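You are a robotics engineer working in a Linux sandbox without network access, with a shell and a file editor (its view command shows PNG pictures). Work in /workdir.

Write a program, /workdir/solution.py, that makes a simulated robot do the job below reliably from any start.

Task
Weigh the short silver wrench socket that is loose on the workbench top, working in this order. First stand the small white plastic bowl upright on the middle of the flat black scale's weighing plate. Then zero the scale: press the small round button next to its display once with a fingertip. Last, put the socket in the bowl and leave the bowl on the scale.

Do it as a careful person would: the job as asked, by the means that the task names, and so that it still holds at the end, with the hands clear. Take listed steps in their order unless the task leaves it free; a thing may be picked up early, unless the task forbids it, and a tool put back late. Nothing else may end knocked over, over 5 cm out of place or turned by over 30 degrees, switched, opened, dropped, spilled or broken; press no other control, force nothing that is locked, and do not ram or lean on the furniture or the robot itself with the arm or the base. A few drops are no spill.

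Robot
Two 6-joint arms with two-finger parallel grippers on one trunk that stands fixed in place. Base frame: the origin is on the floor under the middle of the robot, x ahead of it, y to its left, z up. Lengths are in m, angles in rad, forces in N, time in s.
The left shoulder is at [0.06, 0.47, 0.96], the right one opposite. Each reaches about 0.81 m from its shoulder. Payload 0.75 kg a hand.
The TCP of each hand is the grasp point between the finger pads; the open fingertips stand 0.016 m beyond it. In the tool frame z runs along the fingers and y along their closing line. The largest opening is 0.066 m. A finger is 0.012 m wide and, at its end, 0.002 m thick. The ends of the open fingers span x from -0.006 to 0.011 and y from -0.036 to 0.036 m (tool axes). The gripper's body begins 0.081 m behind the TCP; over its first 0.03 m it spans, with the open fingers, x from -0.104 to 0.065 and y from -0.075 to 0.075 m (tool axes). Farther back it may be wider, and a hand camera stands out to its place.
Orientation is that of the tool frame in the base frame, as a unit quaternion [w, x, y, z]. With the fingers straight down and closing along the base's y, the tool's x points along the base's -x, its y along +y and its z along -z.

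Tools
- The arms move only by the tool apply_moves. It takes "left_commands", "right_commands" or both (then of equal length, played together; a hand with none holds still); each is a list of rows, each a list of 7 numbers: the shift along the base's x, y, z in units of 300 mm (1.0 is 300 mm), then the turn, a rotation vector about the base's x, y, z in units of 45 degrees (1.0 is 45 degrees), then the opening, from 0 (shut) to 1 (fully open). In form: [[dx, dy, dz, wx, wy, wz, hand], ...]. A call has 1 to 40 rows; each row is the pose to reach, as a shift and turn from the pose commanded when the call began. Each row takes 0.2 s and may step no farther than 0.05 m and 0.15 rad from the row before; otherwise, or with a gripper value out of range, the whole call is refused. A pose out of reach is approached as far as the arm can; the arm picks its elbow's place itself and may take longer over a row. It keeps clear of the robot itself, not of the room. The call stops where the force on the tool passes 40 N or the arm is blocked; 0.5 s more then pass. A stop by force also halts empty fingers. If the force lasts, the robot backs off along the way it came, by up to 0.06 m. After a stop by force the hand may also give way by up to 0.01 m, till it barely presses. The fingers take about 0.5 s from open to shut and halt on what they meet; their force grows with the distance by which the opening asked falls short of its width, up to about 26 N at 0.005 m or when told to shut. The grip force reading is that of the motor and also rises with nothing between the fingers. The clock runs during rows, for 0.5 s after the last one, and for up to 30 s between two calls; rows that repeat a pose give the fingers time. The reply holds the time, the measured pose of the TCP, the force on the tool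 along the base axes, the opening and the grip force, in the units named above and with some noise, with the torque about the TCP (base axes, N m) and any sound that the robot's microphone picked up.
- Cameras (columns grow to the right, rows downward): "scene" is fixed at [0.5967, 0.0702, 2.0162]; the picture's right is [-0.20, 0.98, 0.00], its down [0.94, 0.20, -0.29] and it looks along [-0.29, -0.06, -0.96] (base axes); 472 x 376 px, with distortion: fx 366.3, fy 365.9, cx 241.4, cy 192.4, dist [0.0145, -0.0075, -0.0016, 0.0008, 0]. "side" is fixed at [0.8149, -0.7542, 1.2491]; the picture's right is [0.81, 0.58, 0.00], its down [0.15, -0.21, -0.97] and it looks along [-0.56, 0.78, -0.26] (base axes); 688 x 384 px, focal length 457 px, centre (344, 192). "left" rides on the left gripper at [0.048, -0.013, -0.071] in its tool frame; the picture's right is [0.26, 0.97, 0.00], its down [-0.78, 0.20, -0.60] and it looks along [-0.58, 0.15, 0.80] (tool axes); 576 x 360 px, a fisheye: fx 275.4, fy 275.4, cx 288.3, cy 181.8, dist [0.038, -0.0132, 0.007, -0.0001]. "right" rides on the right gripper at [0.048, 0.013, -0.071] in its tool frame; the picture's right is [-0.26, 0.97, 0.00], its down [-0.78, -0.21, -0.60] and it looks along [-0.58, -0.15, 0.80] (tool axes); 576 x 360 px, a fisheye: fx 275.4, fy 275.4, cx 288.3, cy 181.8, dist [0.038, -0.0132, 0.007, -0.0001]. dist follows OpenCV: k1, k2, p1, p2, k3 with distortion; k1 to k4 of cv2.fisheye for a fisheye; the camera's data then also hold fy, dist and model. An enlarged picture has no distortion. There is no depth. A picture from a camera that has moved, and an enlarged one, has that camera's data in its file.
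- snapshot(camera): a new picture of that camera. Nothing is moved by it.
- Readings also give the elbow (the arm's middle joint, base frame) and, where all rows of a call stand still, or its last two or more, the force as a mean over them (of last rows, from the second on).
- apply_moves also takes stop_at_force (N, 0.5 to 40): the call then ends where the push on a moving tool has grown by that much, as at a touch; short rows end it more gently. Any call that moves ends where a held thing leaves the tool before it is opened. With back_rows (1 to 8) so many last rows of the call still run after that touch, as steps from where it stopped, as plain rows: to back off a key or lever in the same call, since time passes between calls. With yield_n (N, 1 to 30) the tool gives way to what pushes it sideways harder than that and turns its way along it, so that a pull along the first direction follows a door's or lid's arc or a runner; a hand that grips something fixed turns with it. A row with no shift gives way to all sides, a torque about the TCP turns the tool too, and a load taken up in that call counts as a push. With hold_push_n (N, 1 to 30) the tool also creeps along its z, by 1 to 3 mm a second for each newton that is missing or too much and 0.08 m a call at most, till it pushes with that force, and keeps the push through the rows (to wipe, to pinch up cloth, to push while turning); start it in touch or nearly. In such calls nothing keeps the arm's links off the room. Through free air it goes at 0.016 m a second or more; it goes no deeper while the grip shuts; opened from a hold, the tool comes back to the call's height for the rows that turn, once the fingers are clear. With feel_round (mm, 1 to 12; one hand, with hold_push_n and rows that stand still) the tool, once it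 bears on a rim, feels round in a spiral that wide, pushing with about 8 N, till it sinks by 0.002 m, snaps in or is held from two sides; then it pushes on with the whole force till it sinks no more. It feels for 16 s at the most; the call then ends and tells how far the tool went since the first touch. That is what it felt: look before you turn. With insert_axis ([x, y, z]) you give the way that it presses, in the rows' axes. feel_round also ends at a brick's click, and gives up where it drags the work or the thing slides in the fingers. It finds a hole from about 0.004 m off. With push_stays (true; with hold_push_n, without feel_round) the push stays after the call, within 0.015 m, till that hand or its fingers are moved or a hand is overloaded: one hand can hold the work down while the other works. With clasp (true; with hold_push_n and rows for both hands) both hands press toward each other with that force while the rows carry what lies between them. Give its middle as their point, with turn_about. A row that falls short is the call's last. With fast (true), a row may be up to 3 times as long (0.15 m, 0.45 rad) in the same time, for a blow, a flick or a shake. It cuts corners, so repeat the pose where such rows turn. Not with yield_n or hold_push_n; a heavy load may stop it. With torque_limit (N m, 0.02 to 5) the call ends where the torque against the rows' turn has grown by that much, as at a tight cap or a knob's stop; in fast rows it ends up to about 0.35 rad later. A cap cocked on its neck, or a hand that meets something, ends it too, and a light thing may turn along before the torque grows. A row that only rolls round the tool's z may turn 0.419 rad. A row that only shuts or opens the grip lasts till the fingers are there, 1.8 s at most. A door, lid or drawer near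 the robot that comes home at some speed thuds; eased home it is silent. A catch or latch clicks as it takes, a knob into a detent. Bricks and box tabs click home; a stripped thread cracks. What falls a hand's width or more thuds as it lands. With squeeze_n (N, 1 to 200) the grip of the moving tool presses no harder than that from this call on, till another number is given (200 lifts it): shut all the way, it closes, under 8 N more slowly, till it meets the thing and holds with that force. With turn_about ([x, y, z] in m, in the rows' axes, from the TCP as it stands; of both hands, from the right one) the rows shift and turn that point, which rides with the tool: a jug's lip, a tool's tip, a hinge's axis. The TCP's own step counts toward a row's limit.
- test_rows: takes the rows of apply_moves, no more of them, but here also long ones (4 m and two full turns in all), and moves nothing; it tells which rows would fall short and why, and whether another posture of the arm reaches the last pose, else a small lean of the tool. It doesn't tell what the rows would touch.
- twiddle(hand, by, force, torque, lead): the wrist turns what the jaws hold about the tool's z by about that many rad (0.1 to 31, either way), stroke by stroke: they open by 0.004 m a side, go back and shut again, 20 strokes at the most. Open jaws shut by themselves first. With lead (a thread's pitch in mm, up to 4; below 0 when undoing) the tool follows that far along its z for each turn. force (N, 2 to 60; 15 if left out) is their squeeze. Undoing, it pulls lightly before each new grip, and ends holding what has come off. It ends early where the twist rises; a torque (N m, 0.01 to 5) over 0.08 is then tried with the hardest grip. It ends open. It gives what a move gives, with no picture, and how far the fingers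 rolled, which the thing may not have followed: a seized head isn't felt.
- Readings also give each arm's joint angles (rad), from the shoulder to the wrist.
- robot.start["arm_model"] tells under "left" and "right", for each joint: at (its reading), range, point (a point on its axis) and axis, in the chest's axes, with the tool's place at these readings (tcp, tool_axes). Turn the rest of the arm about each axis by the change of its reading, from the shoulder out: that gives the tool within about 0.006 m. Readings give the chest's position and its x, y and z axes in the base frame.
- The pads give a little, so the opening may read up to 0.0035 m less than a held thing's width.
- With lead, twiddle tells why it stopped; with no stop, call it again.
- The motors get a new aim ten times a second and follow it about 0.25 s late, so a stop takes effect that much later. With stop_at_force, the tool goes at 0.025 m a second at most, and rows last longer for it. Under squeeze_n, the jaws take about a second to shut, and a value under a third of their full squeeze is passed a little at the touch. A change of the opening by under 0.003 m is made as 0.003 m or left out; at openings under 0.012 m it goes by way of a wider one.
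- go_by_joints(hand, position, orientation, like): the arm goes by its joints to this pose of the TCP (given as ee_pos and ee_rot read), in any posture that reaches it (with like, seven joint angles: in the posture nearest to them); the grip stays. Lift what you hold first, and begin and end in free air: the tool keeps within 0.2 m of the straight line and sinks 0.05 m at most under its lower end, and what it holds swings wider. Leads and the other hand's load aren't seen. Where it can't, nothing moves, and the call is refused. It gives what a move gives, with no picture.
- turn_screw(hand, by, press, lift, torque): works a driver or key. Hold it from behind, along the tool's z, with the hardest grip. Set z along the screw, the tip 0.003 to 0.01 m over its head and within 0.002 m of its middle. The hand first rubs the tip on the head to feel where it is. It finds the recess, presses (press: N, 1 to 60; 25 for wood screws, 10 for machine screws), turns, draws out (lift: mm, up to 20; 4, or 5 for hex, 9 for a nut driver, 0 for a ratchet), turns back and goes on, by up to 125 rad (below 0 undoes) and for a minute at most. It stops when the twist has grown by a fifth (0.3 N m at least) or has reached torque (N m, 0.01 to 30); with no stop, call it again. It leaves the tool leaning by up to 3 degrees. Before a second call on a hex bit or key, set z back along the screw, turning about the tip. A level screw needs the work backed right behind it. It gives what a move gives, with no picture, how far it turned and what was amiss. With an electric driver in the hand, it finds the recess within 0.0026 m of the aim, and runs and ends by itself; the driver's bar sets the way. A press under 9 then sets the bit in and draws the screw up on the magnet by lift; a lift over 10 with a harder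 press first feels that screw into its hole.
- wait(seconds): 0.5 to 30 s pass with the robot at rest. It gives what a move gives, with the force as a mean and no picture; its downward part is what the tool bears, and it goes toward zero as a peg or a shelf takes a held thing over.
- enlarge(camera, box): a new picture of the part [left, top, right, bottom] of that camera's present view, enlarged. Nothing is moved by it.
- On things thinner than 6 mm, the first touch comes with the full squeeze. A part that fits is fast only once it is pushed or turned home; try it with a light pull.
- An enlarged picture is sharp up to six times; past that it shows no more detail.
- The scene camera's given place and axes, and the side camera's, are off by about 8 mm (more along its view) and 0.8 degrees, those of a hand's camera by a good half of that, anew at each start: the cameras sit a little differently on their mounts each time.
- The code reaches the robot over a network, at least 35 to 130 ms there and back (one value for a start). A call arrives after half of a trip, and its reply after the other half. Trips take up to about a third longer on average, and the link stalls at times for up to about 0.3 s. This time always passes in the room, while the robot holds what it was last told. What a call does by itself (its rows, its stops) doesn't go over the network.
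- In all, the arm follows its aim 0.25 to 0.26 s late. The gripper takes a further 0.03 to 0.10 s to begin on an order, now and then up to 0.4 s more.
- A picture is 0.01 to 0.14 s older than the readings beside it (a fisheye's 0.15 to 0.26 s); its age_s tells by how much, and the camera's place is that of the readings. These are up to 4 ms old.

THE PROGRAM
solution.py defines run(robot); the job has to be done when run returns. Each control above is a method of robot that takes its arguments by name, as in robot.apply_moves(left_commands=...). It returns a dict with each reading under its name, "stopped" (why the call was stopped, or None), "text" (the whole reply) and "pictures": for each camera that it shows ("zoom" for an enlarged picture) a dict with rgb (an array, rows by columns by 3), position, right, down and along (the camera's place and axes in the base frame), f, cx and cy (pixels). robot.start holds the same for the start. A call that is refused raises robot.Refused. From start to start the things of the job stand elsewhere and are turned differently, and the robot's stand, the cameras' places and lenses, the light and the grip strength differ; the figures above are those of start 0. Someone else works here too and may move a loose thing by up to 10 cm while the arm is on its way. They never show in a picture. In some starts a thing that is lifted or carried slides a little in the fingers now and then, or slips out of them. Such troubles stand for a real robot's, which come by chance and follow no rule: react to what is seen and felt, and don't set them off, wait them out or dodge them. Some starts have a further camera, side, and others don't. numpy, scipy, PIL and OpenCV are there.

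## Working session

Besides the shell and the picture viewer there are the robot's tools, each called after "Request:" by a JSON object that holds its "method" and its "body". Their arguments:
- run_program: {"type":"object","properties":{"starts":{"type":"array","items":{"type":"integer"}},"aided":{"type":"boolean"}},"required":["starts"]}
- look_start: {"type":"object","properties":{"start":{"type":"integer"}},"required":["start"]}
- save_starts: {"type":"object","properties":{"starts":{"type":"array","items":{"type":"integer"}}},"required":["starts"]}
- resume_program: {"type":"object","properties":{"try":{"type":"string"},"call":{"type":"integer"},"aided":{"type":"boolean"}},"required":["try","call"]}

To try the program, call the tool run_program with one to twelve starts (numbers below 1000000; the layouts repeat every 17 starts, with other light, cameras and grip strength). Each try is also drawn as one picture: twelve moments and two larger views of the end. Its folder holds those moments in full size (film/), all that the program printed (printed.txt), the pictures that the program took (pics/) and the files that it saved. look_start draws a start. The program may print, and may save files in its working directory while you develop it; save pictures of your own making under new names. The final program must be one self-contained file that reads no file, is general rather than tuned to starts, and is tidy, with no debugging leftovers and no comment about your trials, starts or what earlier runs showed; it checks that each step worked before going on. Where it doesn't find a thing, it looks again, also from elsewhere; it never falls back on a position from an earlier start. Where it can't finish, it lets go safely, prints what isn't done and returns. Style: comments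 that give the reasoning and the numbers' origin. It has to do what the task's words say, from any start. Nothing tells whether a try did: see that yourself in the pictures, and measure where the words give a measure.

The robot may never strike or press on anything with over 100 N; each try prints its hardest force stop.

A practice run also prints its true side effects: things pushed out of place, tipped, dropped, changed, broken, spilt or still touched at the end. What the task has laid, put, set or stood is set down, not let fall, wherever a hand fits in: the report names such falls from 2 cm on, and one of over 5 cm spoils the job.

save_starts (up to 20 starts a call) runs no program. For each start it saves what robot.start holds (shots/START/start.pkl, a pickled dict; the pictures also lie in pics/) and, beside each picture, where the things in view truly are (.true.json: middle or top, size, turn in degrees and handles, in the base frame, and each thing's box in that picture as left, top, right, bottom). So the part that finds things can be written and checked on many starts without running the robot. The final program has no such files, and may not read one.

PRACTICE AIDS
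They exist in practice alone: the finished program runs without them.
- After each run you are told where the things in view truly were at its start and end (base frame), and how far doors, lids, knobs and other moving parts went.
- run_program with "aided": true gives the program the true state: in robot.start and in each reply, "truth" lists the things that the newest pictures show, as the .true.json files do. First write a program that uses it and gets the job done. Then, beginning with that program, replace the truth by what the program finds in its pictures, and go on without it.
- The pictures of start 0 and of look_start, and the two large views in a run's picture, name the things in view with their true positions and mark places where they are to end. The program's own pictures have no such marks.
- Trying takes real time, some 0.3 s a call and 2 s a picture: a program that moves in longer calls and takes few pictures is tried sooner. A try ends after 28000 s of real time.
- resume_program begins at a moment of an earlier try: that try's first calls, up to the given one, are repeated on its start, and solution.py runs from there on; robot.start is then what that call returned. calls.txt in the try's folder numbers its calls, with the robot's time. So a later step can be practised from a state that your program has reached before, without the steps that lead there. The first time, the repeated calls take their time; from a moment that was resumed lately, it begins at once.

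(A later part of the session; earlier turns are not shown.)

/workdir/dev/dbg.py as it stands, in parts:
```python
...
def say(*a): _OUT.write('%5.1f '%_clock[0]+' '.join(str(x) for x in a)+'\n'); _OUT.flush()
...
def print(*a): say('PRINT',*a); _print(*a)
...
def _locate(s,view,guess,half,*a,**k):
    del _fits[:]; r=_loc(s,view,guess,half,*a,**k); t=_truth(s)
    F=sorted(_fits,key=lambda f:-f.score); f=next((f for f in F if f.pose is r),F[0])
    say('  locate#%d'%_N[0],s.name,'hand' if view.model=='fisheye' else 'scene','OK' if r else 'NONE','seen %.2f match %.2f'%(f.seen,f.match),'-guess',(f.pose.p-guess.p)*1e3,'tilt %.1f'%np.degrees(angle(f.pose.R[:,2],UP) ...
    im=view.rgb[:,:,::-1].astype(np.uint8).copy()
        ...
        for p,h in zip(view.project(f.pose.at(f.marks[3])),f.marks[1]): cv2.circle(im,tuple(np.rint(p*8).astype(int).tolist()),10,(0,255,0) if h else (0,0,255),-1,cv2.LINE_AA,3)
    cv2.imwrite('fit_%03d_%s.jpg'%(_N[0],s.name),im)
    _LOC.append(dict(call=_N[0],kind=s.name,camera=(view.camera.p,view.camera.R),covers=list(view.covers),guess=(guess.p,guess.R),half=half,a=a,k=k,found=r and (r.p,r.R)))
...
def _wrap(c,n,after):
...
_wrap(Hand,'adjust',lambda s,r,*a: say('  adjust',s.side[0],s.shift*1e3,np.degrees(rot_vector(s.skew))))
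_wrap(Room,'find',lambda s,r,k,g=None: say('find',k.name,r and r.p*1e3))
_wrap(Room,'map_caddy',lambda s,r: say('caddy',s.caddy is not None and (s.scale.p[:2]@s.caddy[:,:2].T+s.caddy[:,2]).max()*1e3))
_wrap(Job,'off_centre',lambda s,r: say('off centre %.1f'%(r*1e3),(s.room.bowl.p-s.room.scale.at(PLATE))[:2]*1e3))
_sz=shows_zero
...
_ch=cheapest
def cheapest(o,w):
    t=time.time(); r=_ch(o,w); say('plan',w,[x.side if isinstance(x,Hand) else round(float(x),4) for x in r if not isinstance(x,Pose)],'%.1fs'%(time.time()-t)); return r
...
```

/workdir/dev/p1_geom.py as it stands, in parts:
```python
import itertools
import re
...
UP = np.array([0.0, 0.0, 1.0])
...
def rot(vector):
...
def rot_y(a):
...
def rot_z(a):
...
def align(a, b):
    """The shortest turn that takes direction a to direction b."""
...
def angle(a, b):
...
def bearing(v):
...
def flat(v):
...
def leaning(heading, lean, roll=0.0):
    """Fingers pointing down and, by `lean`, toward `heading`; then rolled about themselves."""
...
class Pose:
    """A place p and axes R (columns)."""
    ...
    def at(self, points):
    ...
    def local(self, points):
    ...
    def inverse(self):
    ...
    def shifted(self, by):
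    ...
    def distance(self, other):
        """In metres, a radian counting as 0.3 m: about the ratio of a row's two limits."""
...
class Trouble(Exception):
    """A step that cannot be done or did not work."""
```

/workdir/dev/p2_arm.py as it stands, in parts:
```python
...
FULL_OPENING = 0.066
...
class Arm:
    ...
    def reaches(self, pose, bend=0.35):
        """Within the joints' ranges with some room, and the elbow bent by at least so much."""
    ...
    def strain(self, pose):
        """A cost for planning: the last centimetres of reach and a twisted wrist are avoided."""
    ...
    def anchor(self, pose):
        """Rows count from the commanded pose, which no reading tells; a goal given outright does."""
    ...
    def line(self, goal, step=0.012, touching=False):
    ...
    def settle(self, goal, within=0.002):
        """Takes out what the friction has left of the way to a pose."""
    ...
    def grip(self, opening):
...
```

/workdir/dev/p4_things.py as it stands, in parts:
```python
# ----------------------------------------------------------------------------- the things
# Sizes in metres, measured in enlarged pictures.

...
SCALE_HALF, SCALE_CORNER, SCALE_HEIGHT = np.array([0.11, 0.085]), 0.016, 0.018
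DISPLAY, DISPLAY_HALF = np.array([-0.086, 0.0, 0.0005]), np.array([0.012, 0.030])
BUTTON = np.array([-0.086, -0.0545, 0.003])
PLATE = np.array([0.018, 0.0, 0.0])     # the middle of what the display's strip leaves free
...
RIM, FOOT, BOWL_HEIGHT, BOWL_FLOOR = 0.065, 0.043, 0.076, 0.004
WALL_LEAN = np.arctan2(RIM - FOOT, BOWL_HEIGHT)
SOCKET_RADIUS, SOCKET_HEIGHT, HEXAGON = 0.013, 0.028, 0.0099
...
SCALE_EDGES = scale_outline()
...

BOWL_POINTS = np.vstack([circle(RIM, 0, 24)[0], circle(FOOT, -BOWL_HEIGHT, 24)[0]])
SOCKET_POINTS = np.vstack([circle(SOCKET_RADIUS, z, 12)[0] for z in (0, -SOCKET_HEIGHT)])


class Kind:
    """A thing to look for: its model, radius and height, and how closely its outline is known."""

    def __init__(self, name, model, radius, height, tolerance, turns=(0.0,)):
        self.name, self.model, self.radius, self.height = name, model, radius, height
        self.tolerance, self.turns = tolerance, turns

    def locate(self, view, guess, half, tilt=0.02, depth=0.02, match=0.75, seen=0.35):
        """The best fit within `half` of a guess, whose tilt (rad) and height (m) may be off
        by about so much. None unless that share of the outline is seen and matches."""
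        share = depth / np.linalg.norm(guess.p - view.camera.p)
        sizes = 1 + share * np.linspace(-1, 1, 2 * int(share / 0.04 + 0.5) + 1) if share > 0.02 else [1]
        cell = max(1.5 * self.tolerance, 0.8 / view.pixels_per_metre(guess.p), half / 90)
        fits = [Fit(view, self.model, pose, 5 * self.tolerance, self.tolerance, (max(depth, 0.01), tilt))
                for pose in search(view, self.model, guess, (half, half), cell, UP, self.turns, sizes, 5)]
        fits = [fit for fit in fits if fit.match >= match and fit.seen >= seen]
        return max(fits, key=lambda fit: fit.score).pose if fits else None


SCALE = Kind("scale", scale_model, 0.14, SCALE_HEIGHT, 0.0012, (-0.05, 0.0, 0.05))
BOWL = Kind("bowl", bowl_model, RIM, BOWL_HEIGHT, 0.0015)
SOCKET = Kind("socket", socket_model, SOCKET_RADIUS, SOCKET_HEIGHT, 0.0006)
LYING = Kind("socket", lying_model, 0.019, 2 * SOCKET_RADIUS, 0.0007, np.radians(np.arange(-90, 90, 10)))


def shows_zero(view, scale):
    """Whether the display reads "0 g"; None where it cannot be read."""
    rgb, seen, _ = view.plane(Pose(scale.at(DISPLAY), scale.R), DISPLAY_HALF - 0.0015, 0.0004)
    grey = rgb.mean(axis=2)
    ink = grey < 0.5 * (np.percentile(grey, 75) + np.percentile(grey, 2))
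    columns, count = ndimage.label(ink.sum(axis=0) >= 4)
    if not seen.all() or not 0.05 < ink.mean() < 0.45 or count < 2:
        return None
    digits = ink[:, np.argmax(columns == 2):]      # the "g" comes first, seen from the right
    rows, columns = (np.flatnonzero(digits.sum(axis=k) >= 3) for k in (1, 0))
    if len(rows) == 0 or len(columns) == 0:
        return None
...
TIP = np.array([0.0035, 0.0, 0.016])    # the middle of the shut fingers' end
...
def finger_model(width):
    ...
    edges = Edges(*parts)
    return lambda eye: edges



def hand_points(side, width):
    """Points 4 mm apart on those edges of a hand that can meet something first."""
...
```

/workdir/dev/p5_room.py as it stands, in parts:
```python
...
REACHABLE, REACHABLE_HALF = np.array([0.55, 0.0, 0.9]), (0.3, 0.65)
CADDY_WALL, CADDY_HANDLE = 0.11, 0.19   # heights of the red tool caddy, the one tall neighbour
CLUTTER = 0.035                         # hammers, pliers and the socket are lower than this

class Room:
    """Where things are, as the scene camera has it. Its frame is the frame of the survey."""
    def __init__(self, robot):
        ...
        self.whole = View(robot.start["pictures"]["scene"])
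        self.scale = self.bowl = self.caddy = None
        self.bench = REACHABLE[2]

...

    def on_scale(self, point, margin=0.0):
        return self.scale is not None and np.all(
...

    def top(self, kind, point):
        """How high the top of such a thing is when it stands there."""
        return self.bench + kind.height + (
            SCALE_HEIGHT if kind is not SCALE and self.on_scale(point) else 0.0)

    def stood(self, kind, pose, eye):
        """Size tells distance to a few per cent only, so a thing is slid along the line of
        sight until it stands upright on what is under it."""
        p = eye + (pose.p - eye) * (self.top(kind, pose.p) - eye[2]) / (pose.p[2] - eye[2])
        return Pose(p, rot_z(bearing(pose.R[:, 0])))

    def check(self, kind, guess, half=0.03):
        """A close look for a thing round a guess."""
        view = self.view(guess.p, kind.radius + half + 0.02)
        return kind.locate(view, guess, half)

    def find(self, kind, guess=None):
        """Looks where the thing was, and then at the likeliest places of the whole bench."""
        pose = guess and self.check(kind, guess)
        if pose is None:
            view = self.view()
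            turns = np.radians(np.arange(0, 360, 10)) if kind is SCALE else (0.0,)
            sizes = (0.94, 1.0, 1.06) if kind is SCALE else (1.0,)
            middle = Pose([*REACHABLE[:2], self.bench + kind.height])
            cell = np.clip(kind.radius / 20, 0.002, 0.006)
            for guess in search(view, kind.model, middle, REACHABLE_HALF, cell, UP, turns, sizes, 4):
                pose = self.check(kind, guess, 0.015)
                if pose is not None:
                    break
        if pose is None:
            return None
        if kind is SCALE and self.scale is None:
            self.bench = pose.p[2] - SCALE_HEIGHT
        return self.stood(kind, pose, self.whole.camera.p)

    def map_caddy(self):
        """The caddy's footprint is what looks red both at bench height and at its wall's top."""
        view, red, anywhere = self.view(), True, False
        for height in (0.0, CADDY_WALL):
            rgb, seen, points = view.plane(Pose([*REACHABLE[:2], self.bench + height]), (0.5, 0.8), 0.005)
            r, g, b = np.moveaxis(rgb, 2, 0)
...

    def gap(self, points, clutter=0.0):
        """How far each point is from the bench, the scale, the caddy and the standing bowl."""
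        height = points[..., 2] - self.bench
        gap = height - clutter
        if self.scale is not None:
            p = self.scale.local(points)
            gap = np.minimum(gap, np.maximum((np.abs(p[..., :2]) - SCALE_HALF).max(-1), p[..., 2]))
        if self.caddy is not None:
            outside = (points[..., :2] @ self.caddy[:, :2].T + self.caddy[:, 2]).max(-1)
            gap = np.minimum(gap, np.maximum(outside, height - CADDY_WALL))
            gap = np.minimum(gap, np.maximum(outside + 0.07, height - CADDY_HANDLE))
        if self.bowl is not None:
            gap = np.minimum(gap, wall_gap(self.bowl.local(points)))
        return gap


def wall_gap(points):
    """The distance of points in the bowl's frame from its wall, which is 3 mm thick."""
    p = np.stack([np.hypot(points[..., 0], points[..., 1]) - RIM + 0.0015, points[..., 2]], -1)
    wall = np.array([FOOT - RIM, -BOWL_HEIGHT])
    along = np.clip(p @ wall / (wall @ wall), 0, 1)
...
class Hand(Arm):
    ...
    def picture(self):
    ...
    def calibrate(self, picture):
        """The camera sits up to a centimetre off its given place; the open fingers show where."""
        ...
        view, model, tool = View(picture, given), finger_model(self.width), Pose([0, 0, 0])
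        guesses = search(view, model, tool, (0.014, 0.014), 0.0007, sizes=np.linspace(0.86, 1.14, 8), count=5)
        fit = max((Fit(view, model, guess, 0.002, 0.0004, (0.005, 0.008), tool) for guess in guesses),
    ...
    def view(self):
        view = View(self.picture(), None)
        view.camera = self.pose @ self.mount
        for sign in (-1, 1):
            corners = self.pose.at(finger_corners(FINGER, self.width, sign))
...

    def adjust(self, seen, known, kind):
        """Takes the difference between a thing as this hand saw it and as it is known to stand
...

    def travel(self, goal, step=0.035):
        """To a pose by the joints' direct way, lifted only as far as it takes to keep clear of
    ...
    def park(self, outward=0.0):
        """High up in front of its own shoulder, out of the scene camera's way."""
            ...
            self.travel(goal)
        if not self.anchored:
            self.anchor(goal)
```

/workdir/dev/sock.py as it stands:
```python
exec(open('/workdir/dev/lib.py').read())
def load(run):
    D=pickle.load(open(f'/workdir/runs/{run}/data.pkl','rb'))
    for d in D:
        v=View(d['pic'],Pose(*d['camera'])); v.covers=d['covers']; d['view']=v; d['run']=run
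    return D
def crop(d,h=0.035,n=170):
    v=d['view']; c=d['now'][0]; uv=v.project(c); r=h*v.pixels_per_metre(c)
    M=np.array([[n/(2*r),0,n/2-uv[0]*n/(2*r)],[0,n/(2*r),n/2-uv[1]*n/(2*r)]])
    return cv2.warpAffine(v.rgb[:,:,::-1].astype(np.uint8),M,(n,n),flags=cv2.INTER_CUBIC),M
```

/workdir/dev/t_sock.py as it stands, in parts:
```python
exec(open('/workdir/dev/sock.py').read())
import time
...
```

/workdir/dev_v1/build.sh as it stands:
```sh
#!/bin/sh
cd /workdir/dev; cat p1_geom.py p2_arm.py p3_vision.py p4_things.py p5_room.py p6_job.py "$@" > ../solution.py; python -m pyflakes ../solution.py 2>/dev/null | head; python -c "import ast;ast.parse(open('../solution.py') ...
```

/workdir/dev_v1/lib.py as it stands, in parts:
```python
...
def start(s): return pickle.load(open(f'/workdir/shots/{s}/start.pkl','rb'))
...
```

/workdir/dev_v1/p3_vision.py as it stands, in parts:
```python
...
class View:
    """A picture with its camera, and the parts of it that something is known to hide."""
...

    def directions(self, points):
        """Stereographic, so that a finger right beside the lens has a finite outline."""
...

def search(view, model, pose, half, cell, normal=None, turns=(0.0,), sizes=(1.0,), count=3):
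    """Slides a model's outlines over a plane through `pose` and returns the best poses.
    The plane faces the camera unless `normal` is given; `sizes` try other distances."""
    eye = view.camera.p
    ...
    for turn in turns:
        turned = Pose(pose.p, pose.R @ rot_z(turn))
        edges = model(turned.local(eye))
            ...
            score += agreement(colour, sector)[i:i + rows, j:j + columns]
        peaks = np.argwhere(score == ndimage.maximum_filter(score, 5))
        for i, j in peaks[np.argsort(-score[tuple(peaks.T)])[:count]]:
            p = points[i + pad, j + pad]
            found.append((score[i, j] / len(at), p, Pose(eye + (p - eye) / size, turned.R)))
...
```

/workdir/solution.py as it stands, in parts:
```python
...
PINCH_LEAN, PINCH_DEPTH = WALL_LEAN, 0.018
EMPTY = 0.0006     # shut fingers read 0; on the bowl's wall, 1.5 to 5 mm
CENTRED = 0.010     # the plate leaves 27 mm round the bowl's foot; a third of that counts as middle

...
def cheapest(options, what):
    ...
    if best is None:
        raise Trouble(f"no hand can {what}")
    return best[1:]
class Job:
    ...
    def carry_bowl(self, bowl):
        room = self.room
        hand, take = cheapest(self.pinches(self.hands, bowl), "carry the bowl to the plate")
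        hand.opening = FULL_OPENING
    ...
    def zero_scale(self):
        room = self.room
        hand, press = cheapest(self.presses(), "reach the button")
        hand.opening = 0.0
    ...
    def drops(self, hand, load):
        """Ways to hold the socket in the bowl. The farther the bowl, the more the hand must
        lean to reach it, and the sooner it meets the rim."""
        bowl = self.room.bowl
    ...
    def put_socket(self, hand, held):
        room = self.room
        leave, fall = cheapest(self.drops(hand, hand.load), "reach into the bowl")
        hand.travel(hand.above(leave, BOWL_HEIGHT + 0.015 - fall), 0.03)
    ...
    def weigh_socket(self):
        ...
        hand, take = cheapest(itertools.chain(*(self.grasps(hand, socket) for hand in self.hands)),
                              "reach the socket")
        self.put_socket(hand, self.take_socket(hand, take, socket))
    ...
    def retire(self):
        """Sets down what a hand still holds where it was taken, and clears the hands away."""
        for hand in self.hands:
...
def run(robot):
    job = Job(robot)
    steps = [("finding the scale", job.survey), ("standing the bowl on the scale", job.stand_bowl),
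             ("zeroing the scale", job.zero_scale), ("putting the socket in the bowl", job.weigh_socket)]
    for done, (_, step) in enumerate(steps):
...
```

View /workdir/m.png

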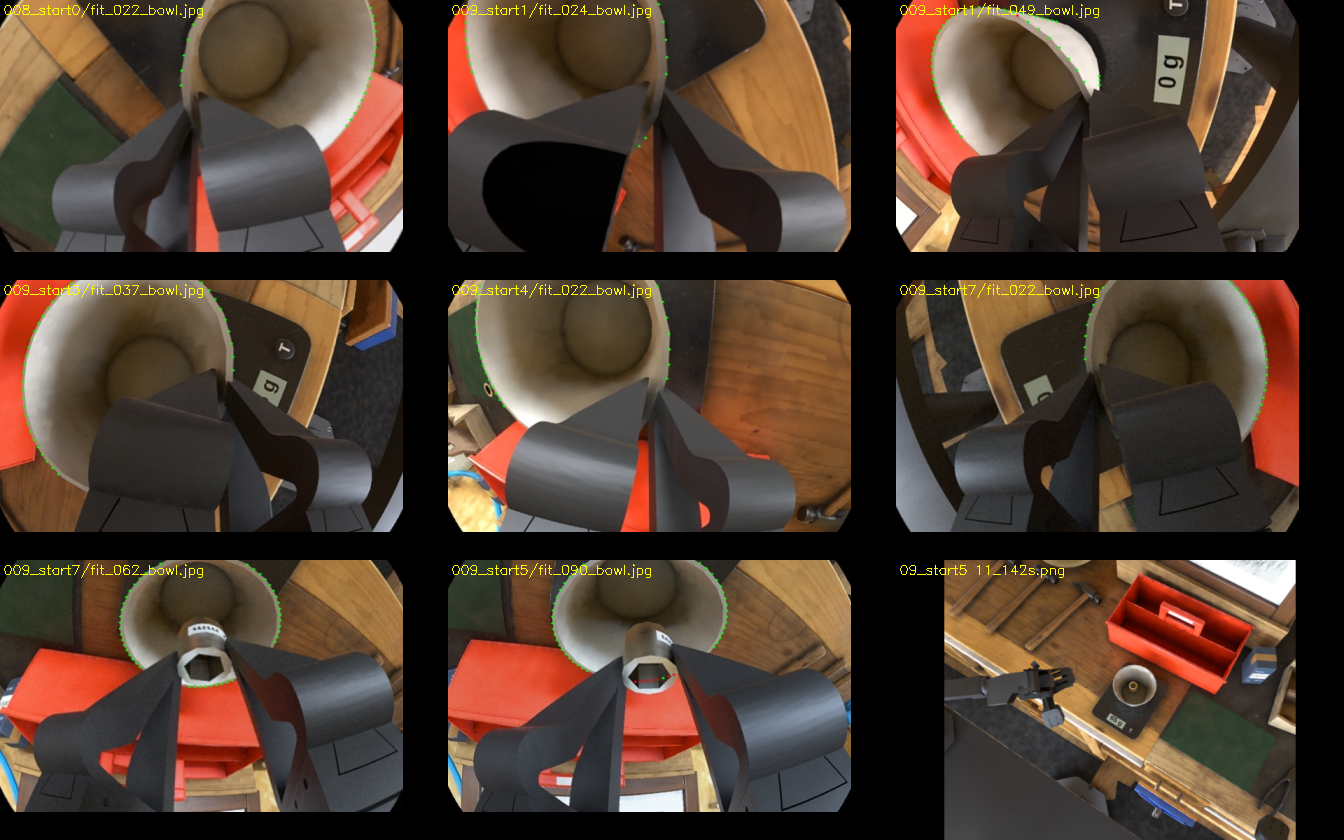

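```bash
cd /workdir/dev; python - <<'E'
s=open('p3_vision.py').read()
s=s.replace('''def search(view, model, pose, half, cell, normal=None, turns=(0.0,), sizes=(1.0,), count=3):
    """Slides a model's outlines over a plane through `pose` and returns the best poses.
    The plane faces the camera unless `normal` is given; `sizes` try other distances."""''','''def spins(first, last, step):
    """Turns about the vertical, given in degrees, as rotation vectors."""
    return np.outer(np.radians(np.arange(first, last + step / 2, step)), UP)


UNTURNED = np.zeros((1, 3))


def summits(score, apart, count):
    """The rows and columns of the highest local maxima."""
    peaks = np.argwhere(score == ndimage.maximum_filter(score, apart))
    return peaks[np.argsort(-score[tuple(peaks.T)])[:count]]


def search(view, model, pose, half, cell, normal=None, turns=UNTURNED, sizes=(1.0,), count=5):
    """Slides a model's outlines over a plane through `pose` and returns the best poses.
    The plane faces the camera unless `normal` is given; `sizes` try other distances."""''')
s=s.replace("pose.R @ rot_z(turn))","pose.R @ rot(turn))")
s=s.replace('''        peaks = np.argwhere(score == ndimage.maximum_filter(score, 5))
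        for i, j in peaks[np.argsort(-score[tuple(peaks.T)])[:count]]:
''','''        for i, j in summits(score, 5, count):
''')
open('p3_vision.py','w').write(s)

s=open('p4_things.py').read()
old=s[s.index("BOWL_POINTS ="):s.index("def shows_zero")]
new='''BOWL_POINTS = np.vstack([circle(RIM, 0, 24)[0], circle(FOOT, -BOWL_HEIGHT, 24)[0]])
SOCKET_POINTS = np.vstack([circle(SOCKET_RADIUS, z, 12)[0] for z in (0, -SOCKET_HEIGHT)])
LYING_POINTS = (SOCKET_POINTS + SOCKET_HEIGHT / 2 * UP) @ rot_y(np.pi / 2).T - SOCKET_RADIUS * UP
SCALE_POINTS = np.vstack([SCALE_EDGES.points, SCALE_EDGES.points * [1, 1, 0] - SCALE_HEIGHT * UP])


class Thing(Pose):
    """A thing's pose, with the way it stands and how well that fitted the picture."""

    def __init__(self, p, R, kind, score=0.0):
        super().__init__(p, R)
        self.kind, self.score = kind, score


class Kind:
    """A thing to look for, standing in one way: its model, points of its body, how closely its
    outline is known (m), and what shares of that must be in view and must lie on edges."""

    def __init__(self, name, model, points, tolerance, seen, match, turns=UNTURNED):
        self.name, self.model, self.points, self.turns = name, model, points, turns
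        self.tolerance, self.seen, self.match = tolerance, seen, match
        self.radius, self.height = np.hypot(*points[:, :2].T).max(), -points[:, 2].min()

    def locate(self, view, guess, half, tilt=0.02, depth=0.02, seen=None):
        """The best fit within `half` of a guess, whose tilt (rad) and height (m) may be off
        by about so much; None where nothing fits."""
        share = depth / np.linalg.norm(guess.p - view.camera.p)
        sizes = 1 + share * np.linspace(-1, 1, 2 * int(share / 0.04 + 0.5) + 1) if share > 0.02 else [1]
        cell = max(1.5 * self.tolerance, 0.8 / view.pixels_per_metre(guess.p), half / 90)
        fits = [Fit(view, self.model, pose, 5 * self.tolerance, self.tolerance, (max(depth, 0.01), tilt))
                for pose in search(view, self.model, guess, (half, half), cell, UP, self.turns, sizes)]
        return surest(Thing(fit.pose.p, fit.pose.R, self, fit.score) for fit in fits
                      if fit.match >= self.match and fit.seen >= (seen or self.seen))


def surest(things):
    return max(filter(None, things), default=None, key=lambda thing: thing.score - thing.kind.match)


def locate(kinds, *where, **doubts):
    """Tries the ways that a thing may stand, the likeliest first."""
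    return next(filter(None, (kind.locate(*where, **doubts) for kind in kinds)), None)


SCALE = Kind("scale", scale_model, SCALE_POINTS, 0.0012, 0.35, 0.75, spins(-3, 3, 3))
BOWL = Kind("bowl", bowl_model, BOWL_POINTS, 0.0015, 0.3, 0.75)
# With its foot caught on the scale's edge, a bowl leans by 12 to 23 degrees.
PROPPED = Kind("bowl", bowl_model, BOWL_POINTS, 0.0015, 0.3, 0.75, circle(0.3, 0, 8)[0])
# The ring mirrors the wooden ceiling, so on wood only a good half of its edges show.
SOCKET = Kind("socket", socket_model, SOCKET_POINTS, 0.0006, 0.6, 0.5)
LYING = Kind("socket", lying_model, LYING_POINTS, 0.0007, 0.6, 0.65, spins(-90, 80, 10))
SCALES, BOWLS, SOCKETS = (SCALE,), (BOWL, PROPPED), (SOCKET, LYING)


'''
s=s.replace(old,new).replace("    return lambda eye: edges\n\n\n\n","    return lambda eye: edges\n\n\n")
open('p4_things.py','w').write(s)

s=open('p5_room.py').read()
s=s.replace('''        self.scale = self.bowl = self.caddy = None
''','''        self.scale = self.bowl = self.caddy = self.before = None
''')
old=s[s.index("    def on_scale("):s.index("    def map_caddy(")]
new='''    def top(self, kind, point):
        """How high the top of such a thing is when it stands there."""
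        raised = (kind is not SCALE and self.scale is not None
                  and np.all(np.abs(self.scale.local(point)[:2]) < SCALE_HALF))
        return self.bench + kind.height + SCALE_HEIGHT * raised

    def stood(self, thing, view):
        """Size tells distance to a few per cent only, so a thing is slid along the line of
        sight until it stands on what is under it. The bench is where the scale was first seen."""
        if self.scale is None:
            self.bench = thing.p[2] - SCALE_HEIGHT
        p = view.at_height(thing.p, self.top(thing.kind, thing.p))
        return Thing(p, rot_z(bearing(thing.R[:, 0])), thing.kind, thing.score)

    def check(self, kinds, guess, half):
        """A close look for a thing round a guess."""
        return locate(kinds, self.view(guess.p, kinds[0].radius + half + 0.02), guess, half)

    def likely(self, view, kind, middle, half):
        """The places of a stretch of the bench that look most like a thing."""
        turns, sizes = (spins(0, 350, 10), (0.94, 1.0, 1.06)) if kind is SCALE else (UNTURNED, (1.0,))
        return search(view, kind.model, Pose([*middle[:2], self.bench + kind.height]), half,
                      np.clip(kind.radius / 20, 0.002, 0.006), UP, turns, sizes, 4)

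    def changes(self, view):
        """The places where the bench looks most unlike it did in the picture `before`."""
        frame = Pose([*REACHABLE[:2], self.bench + SOCKET_HEIGHT])
        now, seen, points = view.plane(frame, REACHABLE_HALF, 0.004)
        then, was_seen, _ = self.before.plane(frame, REACHABLE_HALF, 0.004)
        change = np.log((now + 15) / (then + 15))
        change -= cv2.GaussianBlur(change, (0, 0), 5)       # the arms' shadows are broad
        change = cv2.GaussianBlur((change ** 2).sum(axis=2) * (seen & was_seen), (0, 0), 2.5)
        return [Pose(points[i, j]) for i, j in summits(change, 11, 4)]

    def find(self, kinds, guess):
        """Looks where the thing was, where something has changed, and all over the bench.
        A lying socket is a mere rectangle, so it counts only where something has changed."""
        distinct = [kind for kind in kinds if kind is not LYING]
        thing = guess and self.check(distinct, guess, 0.03)
        if thing is None:
            view = self.view()
            if LYING in kinds and self.before is not None:
                thing = surest(self.check(kinds, place, 0.02) for place in self.changes(view))
            for place in self.likely(view, kinds[0], REACHABLE, REACHABLE_HALF):
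                thing = thing or self.check(distinct, place, 0.015)
        return thing and self.stood(thing, self.whole)

    def bowl_filled(self):
        """The empty bowl's floor is blank; the socket's gleams and hole are anything but."""
        floor = Pose(self.bowl.at([0, 0, BOWL_FLOOR + SOCKET_RADIUS - BOWL_HEIGHT]))
        rgb, seen, points = self.view(self.bowl.p, 0.09).plane(floor, (0.04, 0.04), 0.001)
        through = self.whole.at_height(points, self.bowl.p[2]) - self.bowl.p
        seen &= np.linalg.norm(through, axis=2) < RIM - 0.007       # not behind the rim
        seen &= np.linalg.norm(points - floor.p, axis=2) < 0.036
        slope = np.hypot(*np.gradient(cv2.GaussianBlur(np.log(rgb.mean(axis=2) + 15), (0, 0), 0.7)))
        self.dbg = slope[seen]
        return np.sum(slope[seen] > 0.12) > 40

'''
s=s.replace(old,new)
old=s[s.index("    def gap(self"):s.index("def wall_gap")]
new='''    def gap(self, points, clutter=0.0):
        """How far each point is from the bench, the scale, the caddy and the standing bowl.
        On the way (with `clutter`, a height) the bowl counts as solid and 2 cm broader."""
        height = points[..., 2] - self.bench
        gap = height - clutter
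        if self.scale is not None:
            p = self.scale.local(points)
            gap = np.minimum(gap, np.maximum((np.abs(p[..., :2]) - SCALE_HALF).max(-1), p[..., 2]))
        if self.caddy is not None:
            outside = (points[..., :2] @ self.caddy[:, :2].T + self.caddy[:, 2]).max(-1)
            gap = np.minimum(gap, np.maximum(outside, height - CADDY_WALL))
            gap = np.minimum(gap, np.maximum(outside + 0.07, height - CADDY_HANDLE))
        if self.bowl is not None:
            p = self.bowl.local(points)
            solid = np.maximum(np.hypot(p[..., 0], p[..., 1]) - RIM - 0.02, p[..., 2])
            gap = np.minimum(gap, solid if clutter else wall_gap(p))
        return gap


'''
s=s.replace(old,new)
old=s[s.index("    def adjust("):s.index("    def travel(")]
new='''    def adjust(self, seen, known):
        """Takes the difference between a thing as this hand saw it and as it is known to stand
        for the hand's own error, and returns the thing. The scale tells the hand's whole turn,
        the bowl its tilt; but 8 degrees are more than a hand is off by, so then the bowl leans."""
        tool, turn, R = self.pose.p, np.eye(3), known.R
        if seen.kind is SCALE:
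            turn = known.R @ seen.R.T
        elif seen.kind in SOCKETS:
            R = rot_z(bearing(seen.R[:, 0]))
        elif angle(seen.R[:, 2], known.R[:, 2]) < np.radians(8):
            turn = align(seen.R[:, 2], known.R[:, 2])
        else:
            return seen
        self.skew = turn @ self.skew
        self.shift = self.shift + known.p - (tool + turn @ (seen.p - tool))
        return Thing(known.p, R, seen.kind)

    def follow(self, path, touching=False):
        super().follow(path, touching)
        self.check_load()

    def check_load(self):
        if len(self.load) and self.width < EMPTY:
            raise Trouble(f"the {self.side} hand has lost what it held")

    def release(self, opening):
        self.load, self.origin = np.empty((0, 3)), None
        self.grip(min(opening, FULL_OPENING))

'''
s=s.replace(old,new)
s=s.replace('''CLUTTER = 0.035  ''','''EMPTY = 0.0006                          # shut fingers read 0; on the bowl's wall, 1.5 to 5 mm
CLUTTER = 0.035  ''')
s=s.replace("sizes=np.linspace(0.86, 1.14, 8), count=5)","sizes=np.linspace(0.86, 1.14, 8))")
s=s.replace('''        view = View(self.picture(), None)
        view.camera = self.pose @ self.mount
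''','''        picture = self.picture()
        view = View(picture, self.pose @ self.mount)
''')
s=s.replace('''        if not self.anchored:
            self.anchor(goal)
''','''        if not self.anchored:
            self.anchor(goal)
''')
open('p5_room.py','w').write(s)

s=open('p3_vision.py').read()
s=s.replace('''    def directions(self''','''    def at_height(self, points, z):
        """Points slid along their lines of sight to that height."""
        eye = self.camera.p
        return eye + (points - eye) * (z - eye[2]) / (points[..., 2:] - eye[2])

    def directions(self''')
open('p3_vision.py','w').write(s)
E
cat > p6_job.py <<'E'


# ----------------------------------------------------------------------------- the job

PINCH_DEPTH = 0.018     # of the fingertips under the rim: half of the pads' length
CENTRED = 0.010         # the plate leaves 27 mm round the bowl's foot; a third of that is the middle
HAND_ERROR = 0.03       # the most by which the scene camera and a hand disagree about a place


def pinch(around, along, sign):
    """A hand's pose in the bowl's frame when it pinches the wall at the bearing `around`,
    leaning by `along` in the rim's direction, with its camera to one side or the other."""
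    out, forward, _ = rot_z(around).T
    up_wall = np.sin(WALL_LEAN) * out + np.cos(WALL_LEAN) * UP
    closing = sign * np.cross(forward, up_wall)
    fingers = np.sin(along) * forward - np.cos(along) * up_wall
    R = np.column_stack([np.cross(closing, fingers), closing, fingers])
    return Pose((RIM - 0.0015) * out - PINCH_DEPTH * up_wall - R @ TIP, R)


def backed(pose, by):
    return pose.shifted(-by * pose.R[:, 2])


def cheapest(options, what=None):
    """Of (cost, ...) options, the cheapest. With `what`, having none is a trouble."""
    best = min(options, key=lambda option: option[0], default=None)
    if best is None and what:
        raise Trouble(f"no hand can {what}")
    return best


def degrees(first, last, step):
    return np.radians(np.arange(first, last + step / 2, step))


class Job:
    def __init__(self, robot):
        self.robot, self.room = robot, Room(robot)
        self.hands = self.room.hands
        self.socket = None
        self.doubted = None         # where a hand last found a thing far from its known place
        self.presses_made, self.read_zero = 0, False

    # ---- looking

    def survey(self):
        for hand in self.hands:
            good = hand.calibrate(self.robot.start["pictures"][hand.side])
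            hand.opening = FULL_OPENING
            for outward in (0.0, -0.4, 0.4):    # other backgrounds for the dark fingers
                hand.park(outward)
                good = good or hand.calibrate(hand.picture())
                if good:
                    break
            hand.park()
        self.room.scale = self.find(SCALES, None)
        self.room.map_caddy()

    def find(self, kinds, guess):
        """From above; then with the arms swung out of the way; then with the hands' cameras."""
        thing = self.room.find(kinds, guess)
        if thing is None:
            for hand in self.hands:
                hand.park(0.6)
            thing = self.room.find(kinds, guess)
            for hand in self.hands:
                hand.park()
        for hand in self.hands:
            thing = thing or self.sweep(hand, kinds)
        if thing is None:
            raise Trouble(f"the {kinds[0].name} is not to be seen")
        return thing

    def sweep(self, hand, kinds):
        """Leaning by 30 degrees, a hand's camera looks straight down at half a metre of bench."""
        room, thing = self.room, None
        for heading in -np.sign(hand.shoulder[1]) * degrees(5, 55, 25):
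            spot = hand.shoulder + 0.5 * rot_z(heading)[:, 0]
            hand.travel(Pose([*spot[:2], room.bench + CADDY_HANDLE + 0.05], leaning(heading, 0.5)))
            view = hand.view()
            thing = surest(locate(kinds, view, place, 0.015, tilt=0.06)
                           for place in room.likely(view, kinds[0], spot, (0.2, 0.2)))
            if thing is not None and thing.score > 0.75:    # nothing else vouches for it here
                thing = room.stood(thing, view)
                break
            thing = None
        hand.park()
        return thing

    def sight(self, hand, kinds, known, half, wary=False):
        """Looks at a thing with the hand's camera and corrects the hand by it. At the end of a
        long way (`wary`) a thing that someone has moved must not be taken for the hand's error."""
        room, name = self.room, kinds[0].name
        view = hand.view()
        if kinds is not BOWLS and room.bowl is not None:
            view.cover(room.bowl.at(BOWL_POINTS), 0.04)
        seen = locate(kinds, view, known, half, tilt=0.06, depth=0.4 * half)
        if seen is None:
            raise Trouble(f"the {name} is not where it was")
        if wary:
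            above = room.check([known.kind], known, half + 0.01)
            if above is not None:
                moved = flat(room.stood(above, room.whole).p - known.p) > 0.008
            else:       # the arm hides it; if it is found at the same place again, it has not moved
                moved = flat(seen.p - known.p) > HAND_ERROR and not (
                    self.doubted and flat(self.doubted.p - known.p) < 0.008)
            if moved:
                self.doubted = known
                raise Trouble(f"the {name} has been moved")
        return hand.adjust(seen, known), view

    def in_hand(self, hand, kind, held):
        """How the thing lies in the fingers now: it may have slid. They hide most of the bowl."""
        view = hand.view()
        hand.check_load()
        seen = kind.locate(view, hand.pose @ held, 0.015, tilt=0.08, depth=0.008, seen=kind.seen / 2)
        if seen is not None:
            held = hand.pose.inverse() @ seen
        hand.load = held.at(kind.points)
        return held

    def lift(self, hand, thing, widths):
        """Shuts the fingers, raises the thing by 2.5 cm and returns its pose in the hand."""
        hand.grip(0.0)
        if not widths[0] < hand.width < widths[1]:
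            raise Trouble(f"the fingers missed the {thing.kind.name}")
        held = hand.pose.inverse() @ thing
        hand.load, hand.origin = held.at(thing.kind.points), hand.pose
        hand.line(hand.above(hand.pose, 0.025), 0.008)
        return self.in_hand(hand, thing.kind, held)

    def set_down(self, hand, leave, opening):
        """The last centimetre slowly, after the friction's error has been taken out."""
        hand.line(hand.above(leave, 0.01), 0.008)
        hand.settle(hand.above(leave, 0.01))
        hand.line(leave, 0.004, touching=True)
        hand.release(opening)

    # ---- first step: the bowl onto the plate

    def bowl_stands(self, within=CENTRED):
        room = self.room
        room.scale = self.find(SCALES, room.scale)
        room.bowl = self.find(BOWLS, room.bowl)
        return flat(room.bowl.p - room.scale.at(PLATE)) < within

    def on_plate(self, hand, bowl, short):
        """The bowl's pose on the plate, turned with the arm that brings it, and nearer that
        arm's shoulder by `short`."""
        p = self.room.scale.at(PLATE) + BOWL_HEIGHT * UP
        heading = bearing(p - hand.shoulder)
        turn = rot_z(heading - bearing(bowl.p - hand.shoulder)) @ align(bowl.R[:, 2], UP)
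        return Pose(p - short * rot_z(heading)[:, 0], turn @ bowl.R)

    def pinches(self, hand, bowl, like=None):
        """A hand that cannot reach the plate's middle leaves the last bit to the other one."""
        points = hand_points(hand.side, 0.05)
        for short in (0.0, 0.015, 0.03):
            stand, options = self.on_plate(hand, bowl, short), []
            for way in itertools.product(degrees(0, 345, 15), degrees(-40, 40, 10), (-1, 1)):
                grasp = pinch(*way)
                take, leave = bowl @ grasp, stand @ grasp
                if (hand.reaches(leave) and hand.reaches(take) and hand.reaches(backed(take, 0.08), 0.2)
                        and min(self.room.gap(pose.at(points)).min() for pose in (take, leave)) > 0.006):
                    # Upright fingers hold best, and the camera sees most from the high side.
                    cost = 3 * abs(way[1]) - take.R[2, 0] + hand.strain(take) + hand.strain(leave)
                    options.append((cost + 500 * short + (10 * take.distance(like) if like else 0),
                                    hand, take, short))
            if options:
                return options
        return []

    def carry_bowl(self):
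        room, bowl, what = self.room, self.room.bowl, "carry the bowl to the plate"
        _, hand, take, _ = cheapest(sum((self.pinches(hand, bowl) for hand in self.hands), []), what)
        hand.travel(backed(take, 0.08))
        bowl = room.bowl = self.sight(hand, BOWLS, bowl, 0.05, wary=True)[0]
        _, hand, take, short = cheapest(self.pinches(hand, bowl, take), what)
        hand.opening = 0.055
        hand.line(backed(take, 0.04))
        self.sight(hand, BOWLS, bowl, 0.02)
        hand.line(take, 0.008)
        hand.settle(take, 0.003)
        room.bowl = None
        held = self.lift(hand, Thing(bowl.p, bowl.R, BOWL), (EMPTY, 0.009))

        hand.travel(hand.above(self.on_plate(hand, bowl, short) @ held.inverse(), 0.022), 0.025)
        held = self.in_hand(hand, BOWL, held)
        self.aim_from_above(hand, hand.pose @ held)
        stand = self.on_plate(hand, bowl, short)
        stand.R = align((hand.pose @ held).R[:, 2], UP) @ (hand.pose @ held).R
        self.set_down(hand, (stand @ held.inverse()).shifted(-0.002 * UP), 0.03)
        room.bowl = stand
        hand.line(backed(hand.pose, 0.06))
        hand.opening = FULL_OPENING
        hand.park()

    def aim_from_above(self, hand, bowl):
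        """Bowl and scale in one picture of the scene camera: its own error drops out."""
        room = self.room
        view = room.view(room.scale.p, 0.26)
        seen = BOWL.locate(view, bowl, 0.05)
        if seen is not None:
            hand.shift = hand.shift + view.at_height(seen.p, bowl.p[2]) - bowl.p
        view.cover((seen or bowl).at(BOWL_POINTS), 0.005)
        scale = SCALE.locate(view, room.scale, 0.11)
        if scale is not None and flat(room.stood(scale, view).p - room.scale.p) > 0.005:
            room.scale = room.stood(scale, view)

    # ---- second step: the button

    def display_zero(self):
        return shows_zero(self.room.view(self.room.scale.at(DISPLAY), 0.05), self.room.scale)

    def zeroed(self):
        """The button is pressed again only where a camera reads a weight and none reads zero."""
        readings = [self.read_zero, self.display_zero()] if self.presses_made else [False]
        return True in readings or False not in readings

    def presses(self, hand):
        scale = self.room.scale
        button = scale.at(BUTTON)
        heading, points = bearing(button - hand.shoulder), hand_points(hand.side, 0.0)
        for lean, turn in itertools.product(degrees(5, 45, 5), degrees(-180, 165, 15)):
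            # With no turn the camera looks along the display's edge and reads it.
            R = leaning(heading, lean, heading - bearing(scale.R[:, 0]) + turn)
            press = Pose(button - R @ TIP, R)
            if (hand.reaches(hand.above(press, 0.03)) and hand.reaches(press.shifted(0.007 * UP))
                    and self.room.gap(press.at(points[points[:, 2] < -0.01])).min() > 0.012):
                yield 2 * lean + abs(turn) + hand.strain(press), hand, press

    def press_button(self):
        self.bowl_stands()
        scale = self.room.scale
        _, hand, press = cheapest(itertools.chain(*map(self.presses, self.hands)), "reach the button")
        hand.opening = 0.0
        hand.travel(hand.above(press, 0.06))
        self.sight(hand, SCALES, scale, 0.05)
        hand.line(press.shifted(0.03 * UP))
        _, view = self.sight(hand, SCALES, scale, 0.015)
        if not (self.presses_made and shows_zero(view, scale)):
            hand.line(press.shifted(0.007 * UP), 0.005)
            hand.settle(press.shifted(0.007 * UP))
            # The button travels 2 mm; the arm's give turns the rest into some 1.7 N a millimetre.
            depth = min(0.005 + 0.003 * self.presses_made, 0.011)
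            self.presses_made += 1
            hand.line(press.shifted(-depth * UP), 0.004, touching=True)
            hand.line(press.shifted(0.03 * UP), 0.008)
            _, view = self.sight(hand, SCALES, scale, 0.015)
        self.read_zero = shows_zero(view, scale)
        hand.line(hand.above(hand.pose, 0.04))
        hand.opening = FULL_OPENING
        hand.park()

    # ---- third step: the socket into the bowl

    def weighed(self):
        """The socket shows in the bowl and on the display, and the bowl has kept its place."""
        for _ in range(2):
            if not self.bowl_stands(2 * CENTRED):
                self.carry_bowl()
            else:
                return self.socket is not None and self.room.bowl_filled() and not self.display_zero()
        return False

    def grasps(self, hand, socket, overlap):
        """The fingers close level and reach down the socket's sides by `overlap`."""
        heading, points = bearing(socket.p - hand.shoulder), hand_points(hand.side, 0.05)
        for lean, swing in itertools.product(degrees(5, 45, 5), degrees(-90, 90, 10)):
            R = leaning(heading + swing, lean)
            take = Pose(socket.p - (overlap - 0.002) * UP - R @ (TIP - [0, 0, 0.002]), R)
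            # A lying socket is taken square: by its sides or by its ends.
            askew = abs(np.sin(2 * (heading + swing - bearing(socket.R[:, 0])))) * (socket.kind is LYING)
            if askew < 0.6 and hand.reaches(take):
                gap = self.room.gap(take.at(points))
                if gap.min() > 0.002 and gap[points[:, 2] < -0.01].min() > 0.008:
                    yield 2 * abs(lean - 0.25) + abs(swing) + 4 * askew + hand.strain(take), take

    def drops(self, hand, load):
        """Ways to hold the socket in the bowl. The farther the bowl, the more the hand must
        lean to reach it, and the sooner it meets the rim: the rest of the way is a fall."""
        bowl = self.room.bowl
        heading, points = bearing(bowl.p - hand.shoulder), hand_points(hand.side, 0.032)
        floor = bowl.at([0, 0, BOWL_FLOOR - BOWL_HEIGHT])
        for lean, ahead in itertools.product(degrees(10, 46, 2), np.arange(0, 0.021, 0.005)):
            R = leaning(heading, lean)
            turned = load @ R.T
            foot = np.r_[turned.mean(axis=0)[:2], turned[:, 2].min()]
            for fall in np.arange(0, 0.043, 0.002):
                pose = Pose(floor + ahead * rot_z(heading)[:, 0] + fall * UP - foot, R)
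                if not hand.reaches(pose, 0.22):
                    break
                gap = self.room.gap(pose.at(points)).min()
                if gap > 0.004:
                    tilt = np.ptp(turned[:, 2]) - SOCKET_HEIGHT
                    yield (fall + 0.5 * max(0.0, 0.01 - gap) + 0.05 * ahead + 0.1 * tilt
                           + 0.002 * hand.strain(pose)), pose
                    if gap > 0.01:
                        break

    def ways(self, hand, socket):
        """A deep grip holds best, a shallow one reaches farthest into the bowl. A lying socket
        must be taken below its axis. The costs are in metres of fall."""
        for overlap in (0.019,) if socket.kind is LYING else (0.016, 0.012, 0.009):
            grasp = cheapest(self.grasps(hand, socket, overlap))
            if grasp is not None:
                drop = cheapest(self.drops(hand, grasp[1].local(socket.at(socket.kind.points))))
                yield (drop[0] if drop else 0.1) + 0.001 * grasp[0] - 0.4 * overlap, hand, overlap

    def relay(self, socket, cost, other):
        """A bare spot beside the scale from which the other hand, being nearer to the bowl,
        would set the socket down at least a centimetre lower; or None."""
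        room = self.room
        if cost < 0.005:
            return None
        view, spots = room.view(), []
        for x, y, side in itertools.product(np.arange(-0.08, 0.07, 0.01), np.arange(0.125, 0.25, 0.01), (-1, 1)):
            p = room.scale.at([x, side * y, socket.kind.height - SCALE_HEIGHT])
            rgb, seen, _ = view.plane(Pose(p - socket.kind.height * UP), (0.018, 0.018), 0.002)
            if seen.all():      # near to both arms, blank, and dark so that the socket shows
                spots.append((max(flat(p - hand.shoulder) for hand in self.hands) + 0.1 * flat(p - socket.p)
                              + 0.5 * np.log(rgb + 15).std(axis=(0, 1)).max() + 0.0005 * rgb.mean(), p))
        if not spots:
            return None
        spot = Thing(cheapest(spots)[1], socket.R, socket.kind)
        onward = cheapest(self.ways(other, spot))
        return spot if onward and onward[0] < cost - 0.01 else None

    def carry_socket(self):
        room, what = self.room, "reach the socket"
        socket = self.socket = self.find(SOCKETS, self.socket)
        room.before = room.before or room.view()
        cost, hand, overlap = cheapest((way for hand in self.hands for way in self.ways(hand, socket)), what)
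        spot = self.relay(socket, cost, next(other for other in self.hands if other is not hand))
        overlap = max(overlap, 0.014) if spot else overlap
        _, take = cheapest(self.grasps(hand, socket, overlap), what)
        hand.travel(hand.above(backed(take, 0.04), 0.04))
        socket, _ = self.sight(hand, SOCKETS, socket, 0.04, wary=True)
        _, take = cheapest(self.grasps(hand, socket, 0.019 if socket.kind is LYING else overlap), what)
        hand.line(hand.above(backed(take, 0.02), 0.015))
        self.sight(hand, [socket.kind], socket, 0.015)
        hand.opening = 0.05
        hand.line(take, 0.006)
        hand.settle(take)
        held = self.lift(hand, socket, (0.018, 0.036))

        if spot:
            turn = rot_z(bearing(spot.p - hand.shoulder) - bearing(socket.p - hand.shoulder))
            spot = self.socket = Thing(spot.p, turn @ socket.R, socket.kind)
            hand.travel(hand.above(spot @ held.inverse(), 0.025), 0.025)
            held = self.in_hand(hand, socket.kind, held)
            upright = Pose(spot.p, align((hand.pose @ held).R[:, 2], UP) @ (hand.pose @ held).R)
            self.set_down(hand, (upright @ held.inverse()).shifted(-0.002 * UP), hand.width + 0.015)
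        else:
            _, leave = cheapest(self.drops(hand, hand.load), "reach into the bowl")
            depth = room.bowl.p[2] - leave.at(hand.load)[:, 2].min()
            hand.travel(hand.above(leave, depth + 0.018), 0.03)
            self.sight(hand, BOWLS, room.bowl, 0.04)
            self.in_hand(hand, socket.kind, held)
            _, leave = cheapest(self.drops(hand, hand.load), "reach into the bowl")
            self.set_down(hand, leave, hand.width + 0.006)
        hand.line(hand.above(hand.pose, 0.09), 0.01)
        hand.opening = FULL_OPENING
        hand.park()

    # ---- keeping order

    def retire(self):
        """Sets down what a hand still holds where it was taken, and clears the hands away."""
        for hand in self.hands:
            try:
                if hand.origin is not None and hand.width > EMPTY:
                    hand.line(hand.above(hand.pose, 0.02))
                    hand.travel(hand.above(hand.origin, 0.02))
                    hand.line(hand.origin, 0.005, touching=True)
            except Trouble as trouble:
                print(f"While setting down: {trouble}.")
            if hand.origin is not None or hand.opening == 0:
                hand.release(hand.width + 0.012)
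            if hand.pose.p[2] < self.room.bench + 0.13:
                hand.line(hand.above(hand.pose, 0.07))
            hand.opening = FULL_OPENING
            hand.park()

    def insist(self, done, attempt, tries=7):
        """Makes attempts until a fresh look tells that the step is done."""
        last = "it does not hold"
        for left in range(tries, -1, -1):
            try:
                if last != "it does not hold":
                    self.retire()
                    last = "it does not hold"
                if done():
                    return
                if left:
                    attempt()
            except (Trouble, self.robot.Refused) as trouble:
                last = str(trouble)
                print(f"Trouble: {last}.")
        raise Trouble(last)


def run(robot):
    job = Job(robot)
    steps = [("finding the scale", lambda: job.room.scale is not None, job.survey),
             ("standing the bowl on the scale", job.bowl_stands, job.carry_bowl),
             ("zeroing the scale", job.zeroed, job.press_button),
             ("putting the socket in the bowl", job.weighed, job.carry_socket)]
    for k, (_, done, attempt) in enumerate(steps):
        try:
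            job.insist(done, attempt)
        except Trouble as trouble:
            print(f"Not done: {', '.join(step[0] for step in steps[k:])} ({trouble}).")
            with contextlib.suppress(Trouble, robot.Refused):
                job.retire()
            return
    print("Done: the socket is in the bowl, on the scale that was zeroed with it.")
E
sed -i 's/^import itertools/import contextlib\nimport itertools/' p1_geom.py
python - <<'E'
s=open('/workdir/dev/dbg.py').read()
s=s.replace("f=next((f for f in F if f.pose is r),F[0])","f=next((f for f in F if r and np.array_equal(f.pose.p,r.p)),F[0])")
s=s.replace("say('  locate#%d'%_N[0],s.name,","say('  locate#%d'%_N[0],s.name+{LYING:'-ly',PROPPED:'-pr'}.get(s,''),")
s=s.replace("'fit_%03d_%s.jpg'%(_N[0],s.name)","'fit_%03d_%s.jpg'%(_N[0],s.name+{LYING:'ly',PROPPED:'pr'}.get(s,''))")
s=s.replace("lambda s,r,k,g=None: say('find',k.name,r and r.p*1e3)","lambda s,r,k,g=None: say('find',k[0].name,r and r.p*1e3)")
s=s.replace("""_wrap(Job,'off_centre',lambda s,r: say('off centre %.1f'%(r*1e3),(s.room.bowl.p-s.room.scale.at(PLATE))[:2]*1e3))""",
"""_wrap(Job,'bowl_stands',lambda s,r,*a: say('off centre',r,(s.room.bowl.p-s.room.scale.at(PLATE))[:2]*1e3))
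_wrap(Job,'aim_from_above',lambda s,r,h,b: say('  aim shift',h.shift*1e3))
_wrap(Job,'relay',lambda s,r,so,c,o: say('relay %.4f'%c,r and r.p*1e3))
_wrap(Room,'bowl_filled',lambda s,r: say('filled',r,[int((s.dbg>t).sum()) for t in (0,.04,.08,.12,.2)]))
_we=Job.weighed
def _weighed(s):
    r=_we(s)
    if s.socket is None: s.room.bowl_filled()
    return r
Job.weighed=_weighed""")
old=s[s.index("def cheapest(o,w)"):s.index("_LAG=[]")]
s=s.replace(old,"""def cheapest(o,w=None):
    t=time.time(); r=_ch(o,w)
    if w: say('plan',w,[x.side if isinstance(x,Hand) else round(float(x),4) for x in r if not isinstance(x,Pose)],'%.1fs'%(time.time()-t))
    return r
""")
open('/workdir/dev/dbg.py','w').write(s)
E
./build.sh dbg.py
cat > t_chg.py <<'E'
exec(open('/workdir/dev/sock.py').read())
class Fake:
    def __init__(s,d): s.start=d
for run in sys.argv[1:]:
    D=load(run); room=Room(Fake(start(0))); W=[d for d in D if d['tag'].endswith('whole')]
    room.before=W[0]['view']; room.bench=W[0]['bench']
    for d in W[1:]:
        print(run,d['tag'],[int(1e3*flat(p.p-d['now'][0])) for p in room.changes(d['view'])],'edge',[int(1e3*flat(p.p-d['now'][0])) for p in room.likely(d['view'],SOCKET,REACHABLE,REACHABLE_HALF)])
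E
python t_chg.py 011_start0 011_start1
```

```text
011_start0 up wood whole [182, 4, 88, 120] edge [4, 137, 119, 747]
011_start0 up plate whole [4, 245, 63, 363] edge [2, 62, 70, 64]
011_start0 ly mat whole [5, 94, 238, 382] edge [268, 251, 3, 850]
011_start0 ly wood whole [187, 13, 121, 348] edge [129, 111, 740, 813]
011_start0 ly plate whole [1, 241, 67, 601] edge [65, 74, 68, 8]
011_start0 ly between whole [7, 128, 113, 678] edge [177, 165, 708, 790]
011_start0 ly mat2 whole [9, 826, 200, 520] edge [316, 300, 4, 852]
011_start1 up wood whole [3, 178, 91, 299] edge [1, 114, 134, 107]
011_start1 up plate whole [243, 3, 65, 375] edge [3, 65, 70, 66]
011_start1 ly mat whole [1, 89, 268, 488] edge [243, 262, 2, 235]
011_start1 ly wood whole [178, 4, 96, 588] edge [115, 135, 107, 145]
011_start1 ly plate whole [3, 237, 75, 470] edge [74, 80, 76, 3]
011_start1 ly between whole [3, 128, 106, 532] edge [162, 175, 4, 156]
011_start1 ly mat2 whole [4, 660, 317, 499] edge [291, 308, 1, 4]
```

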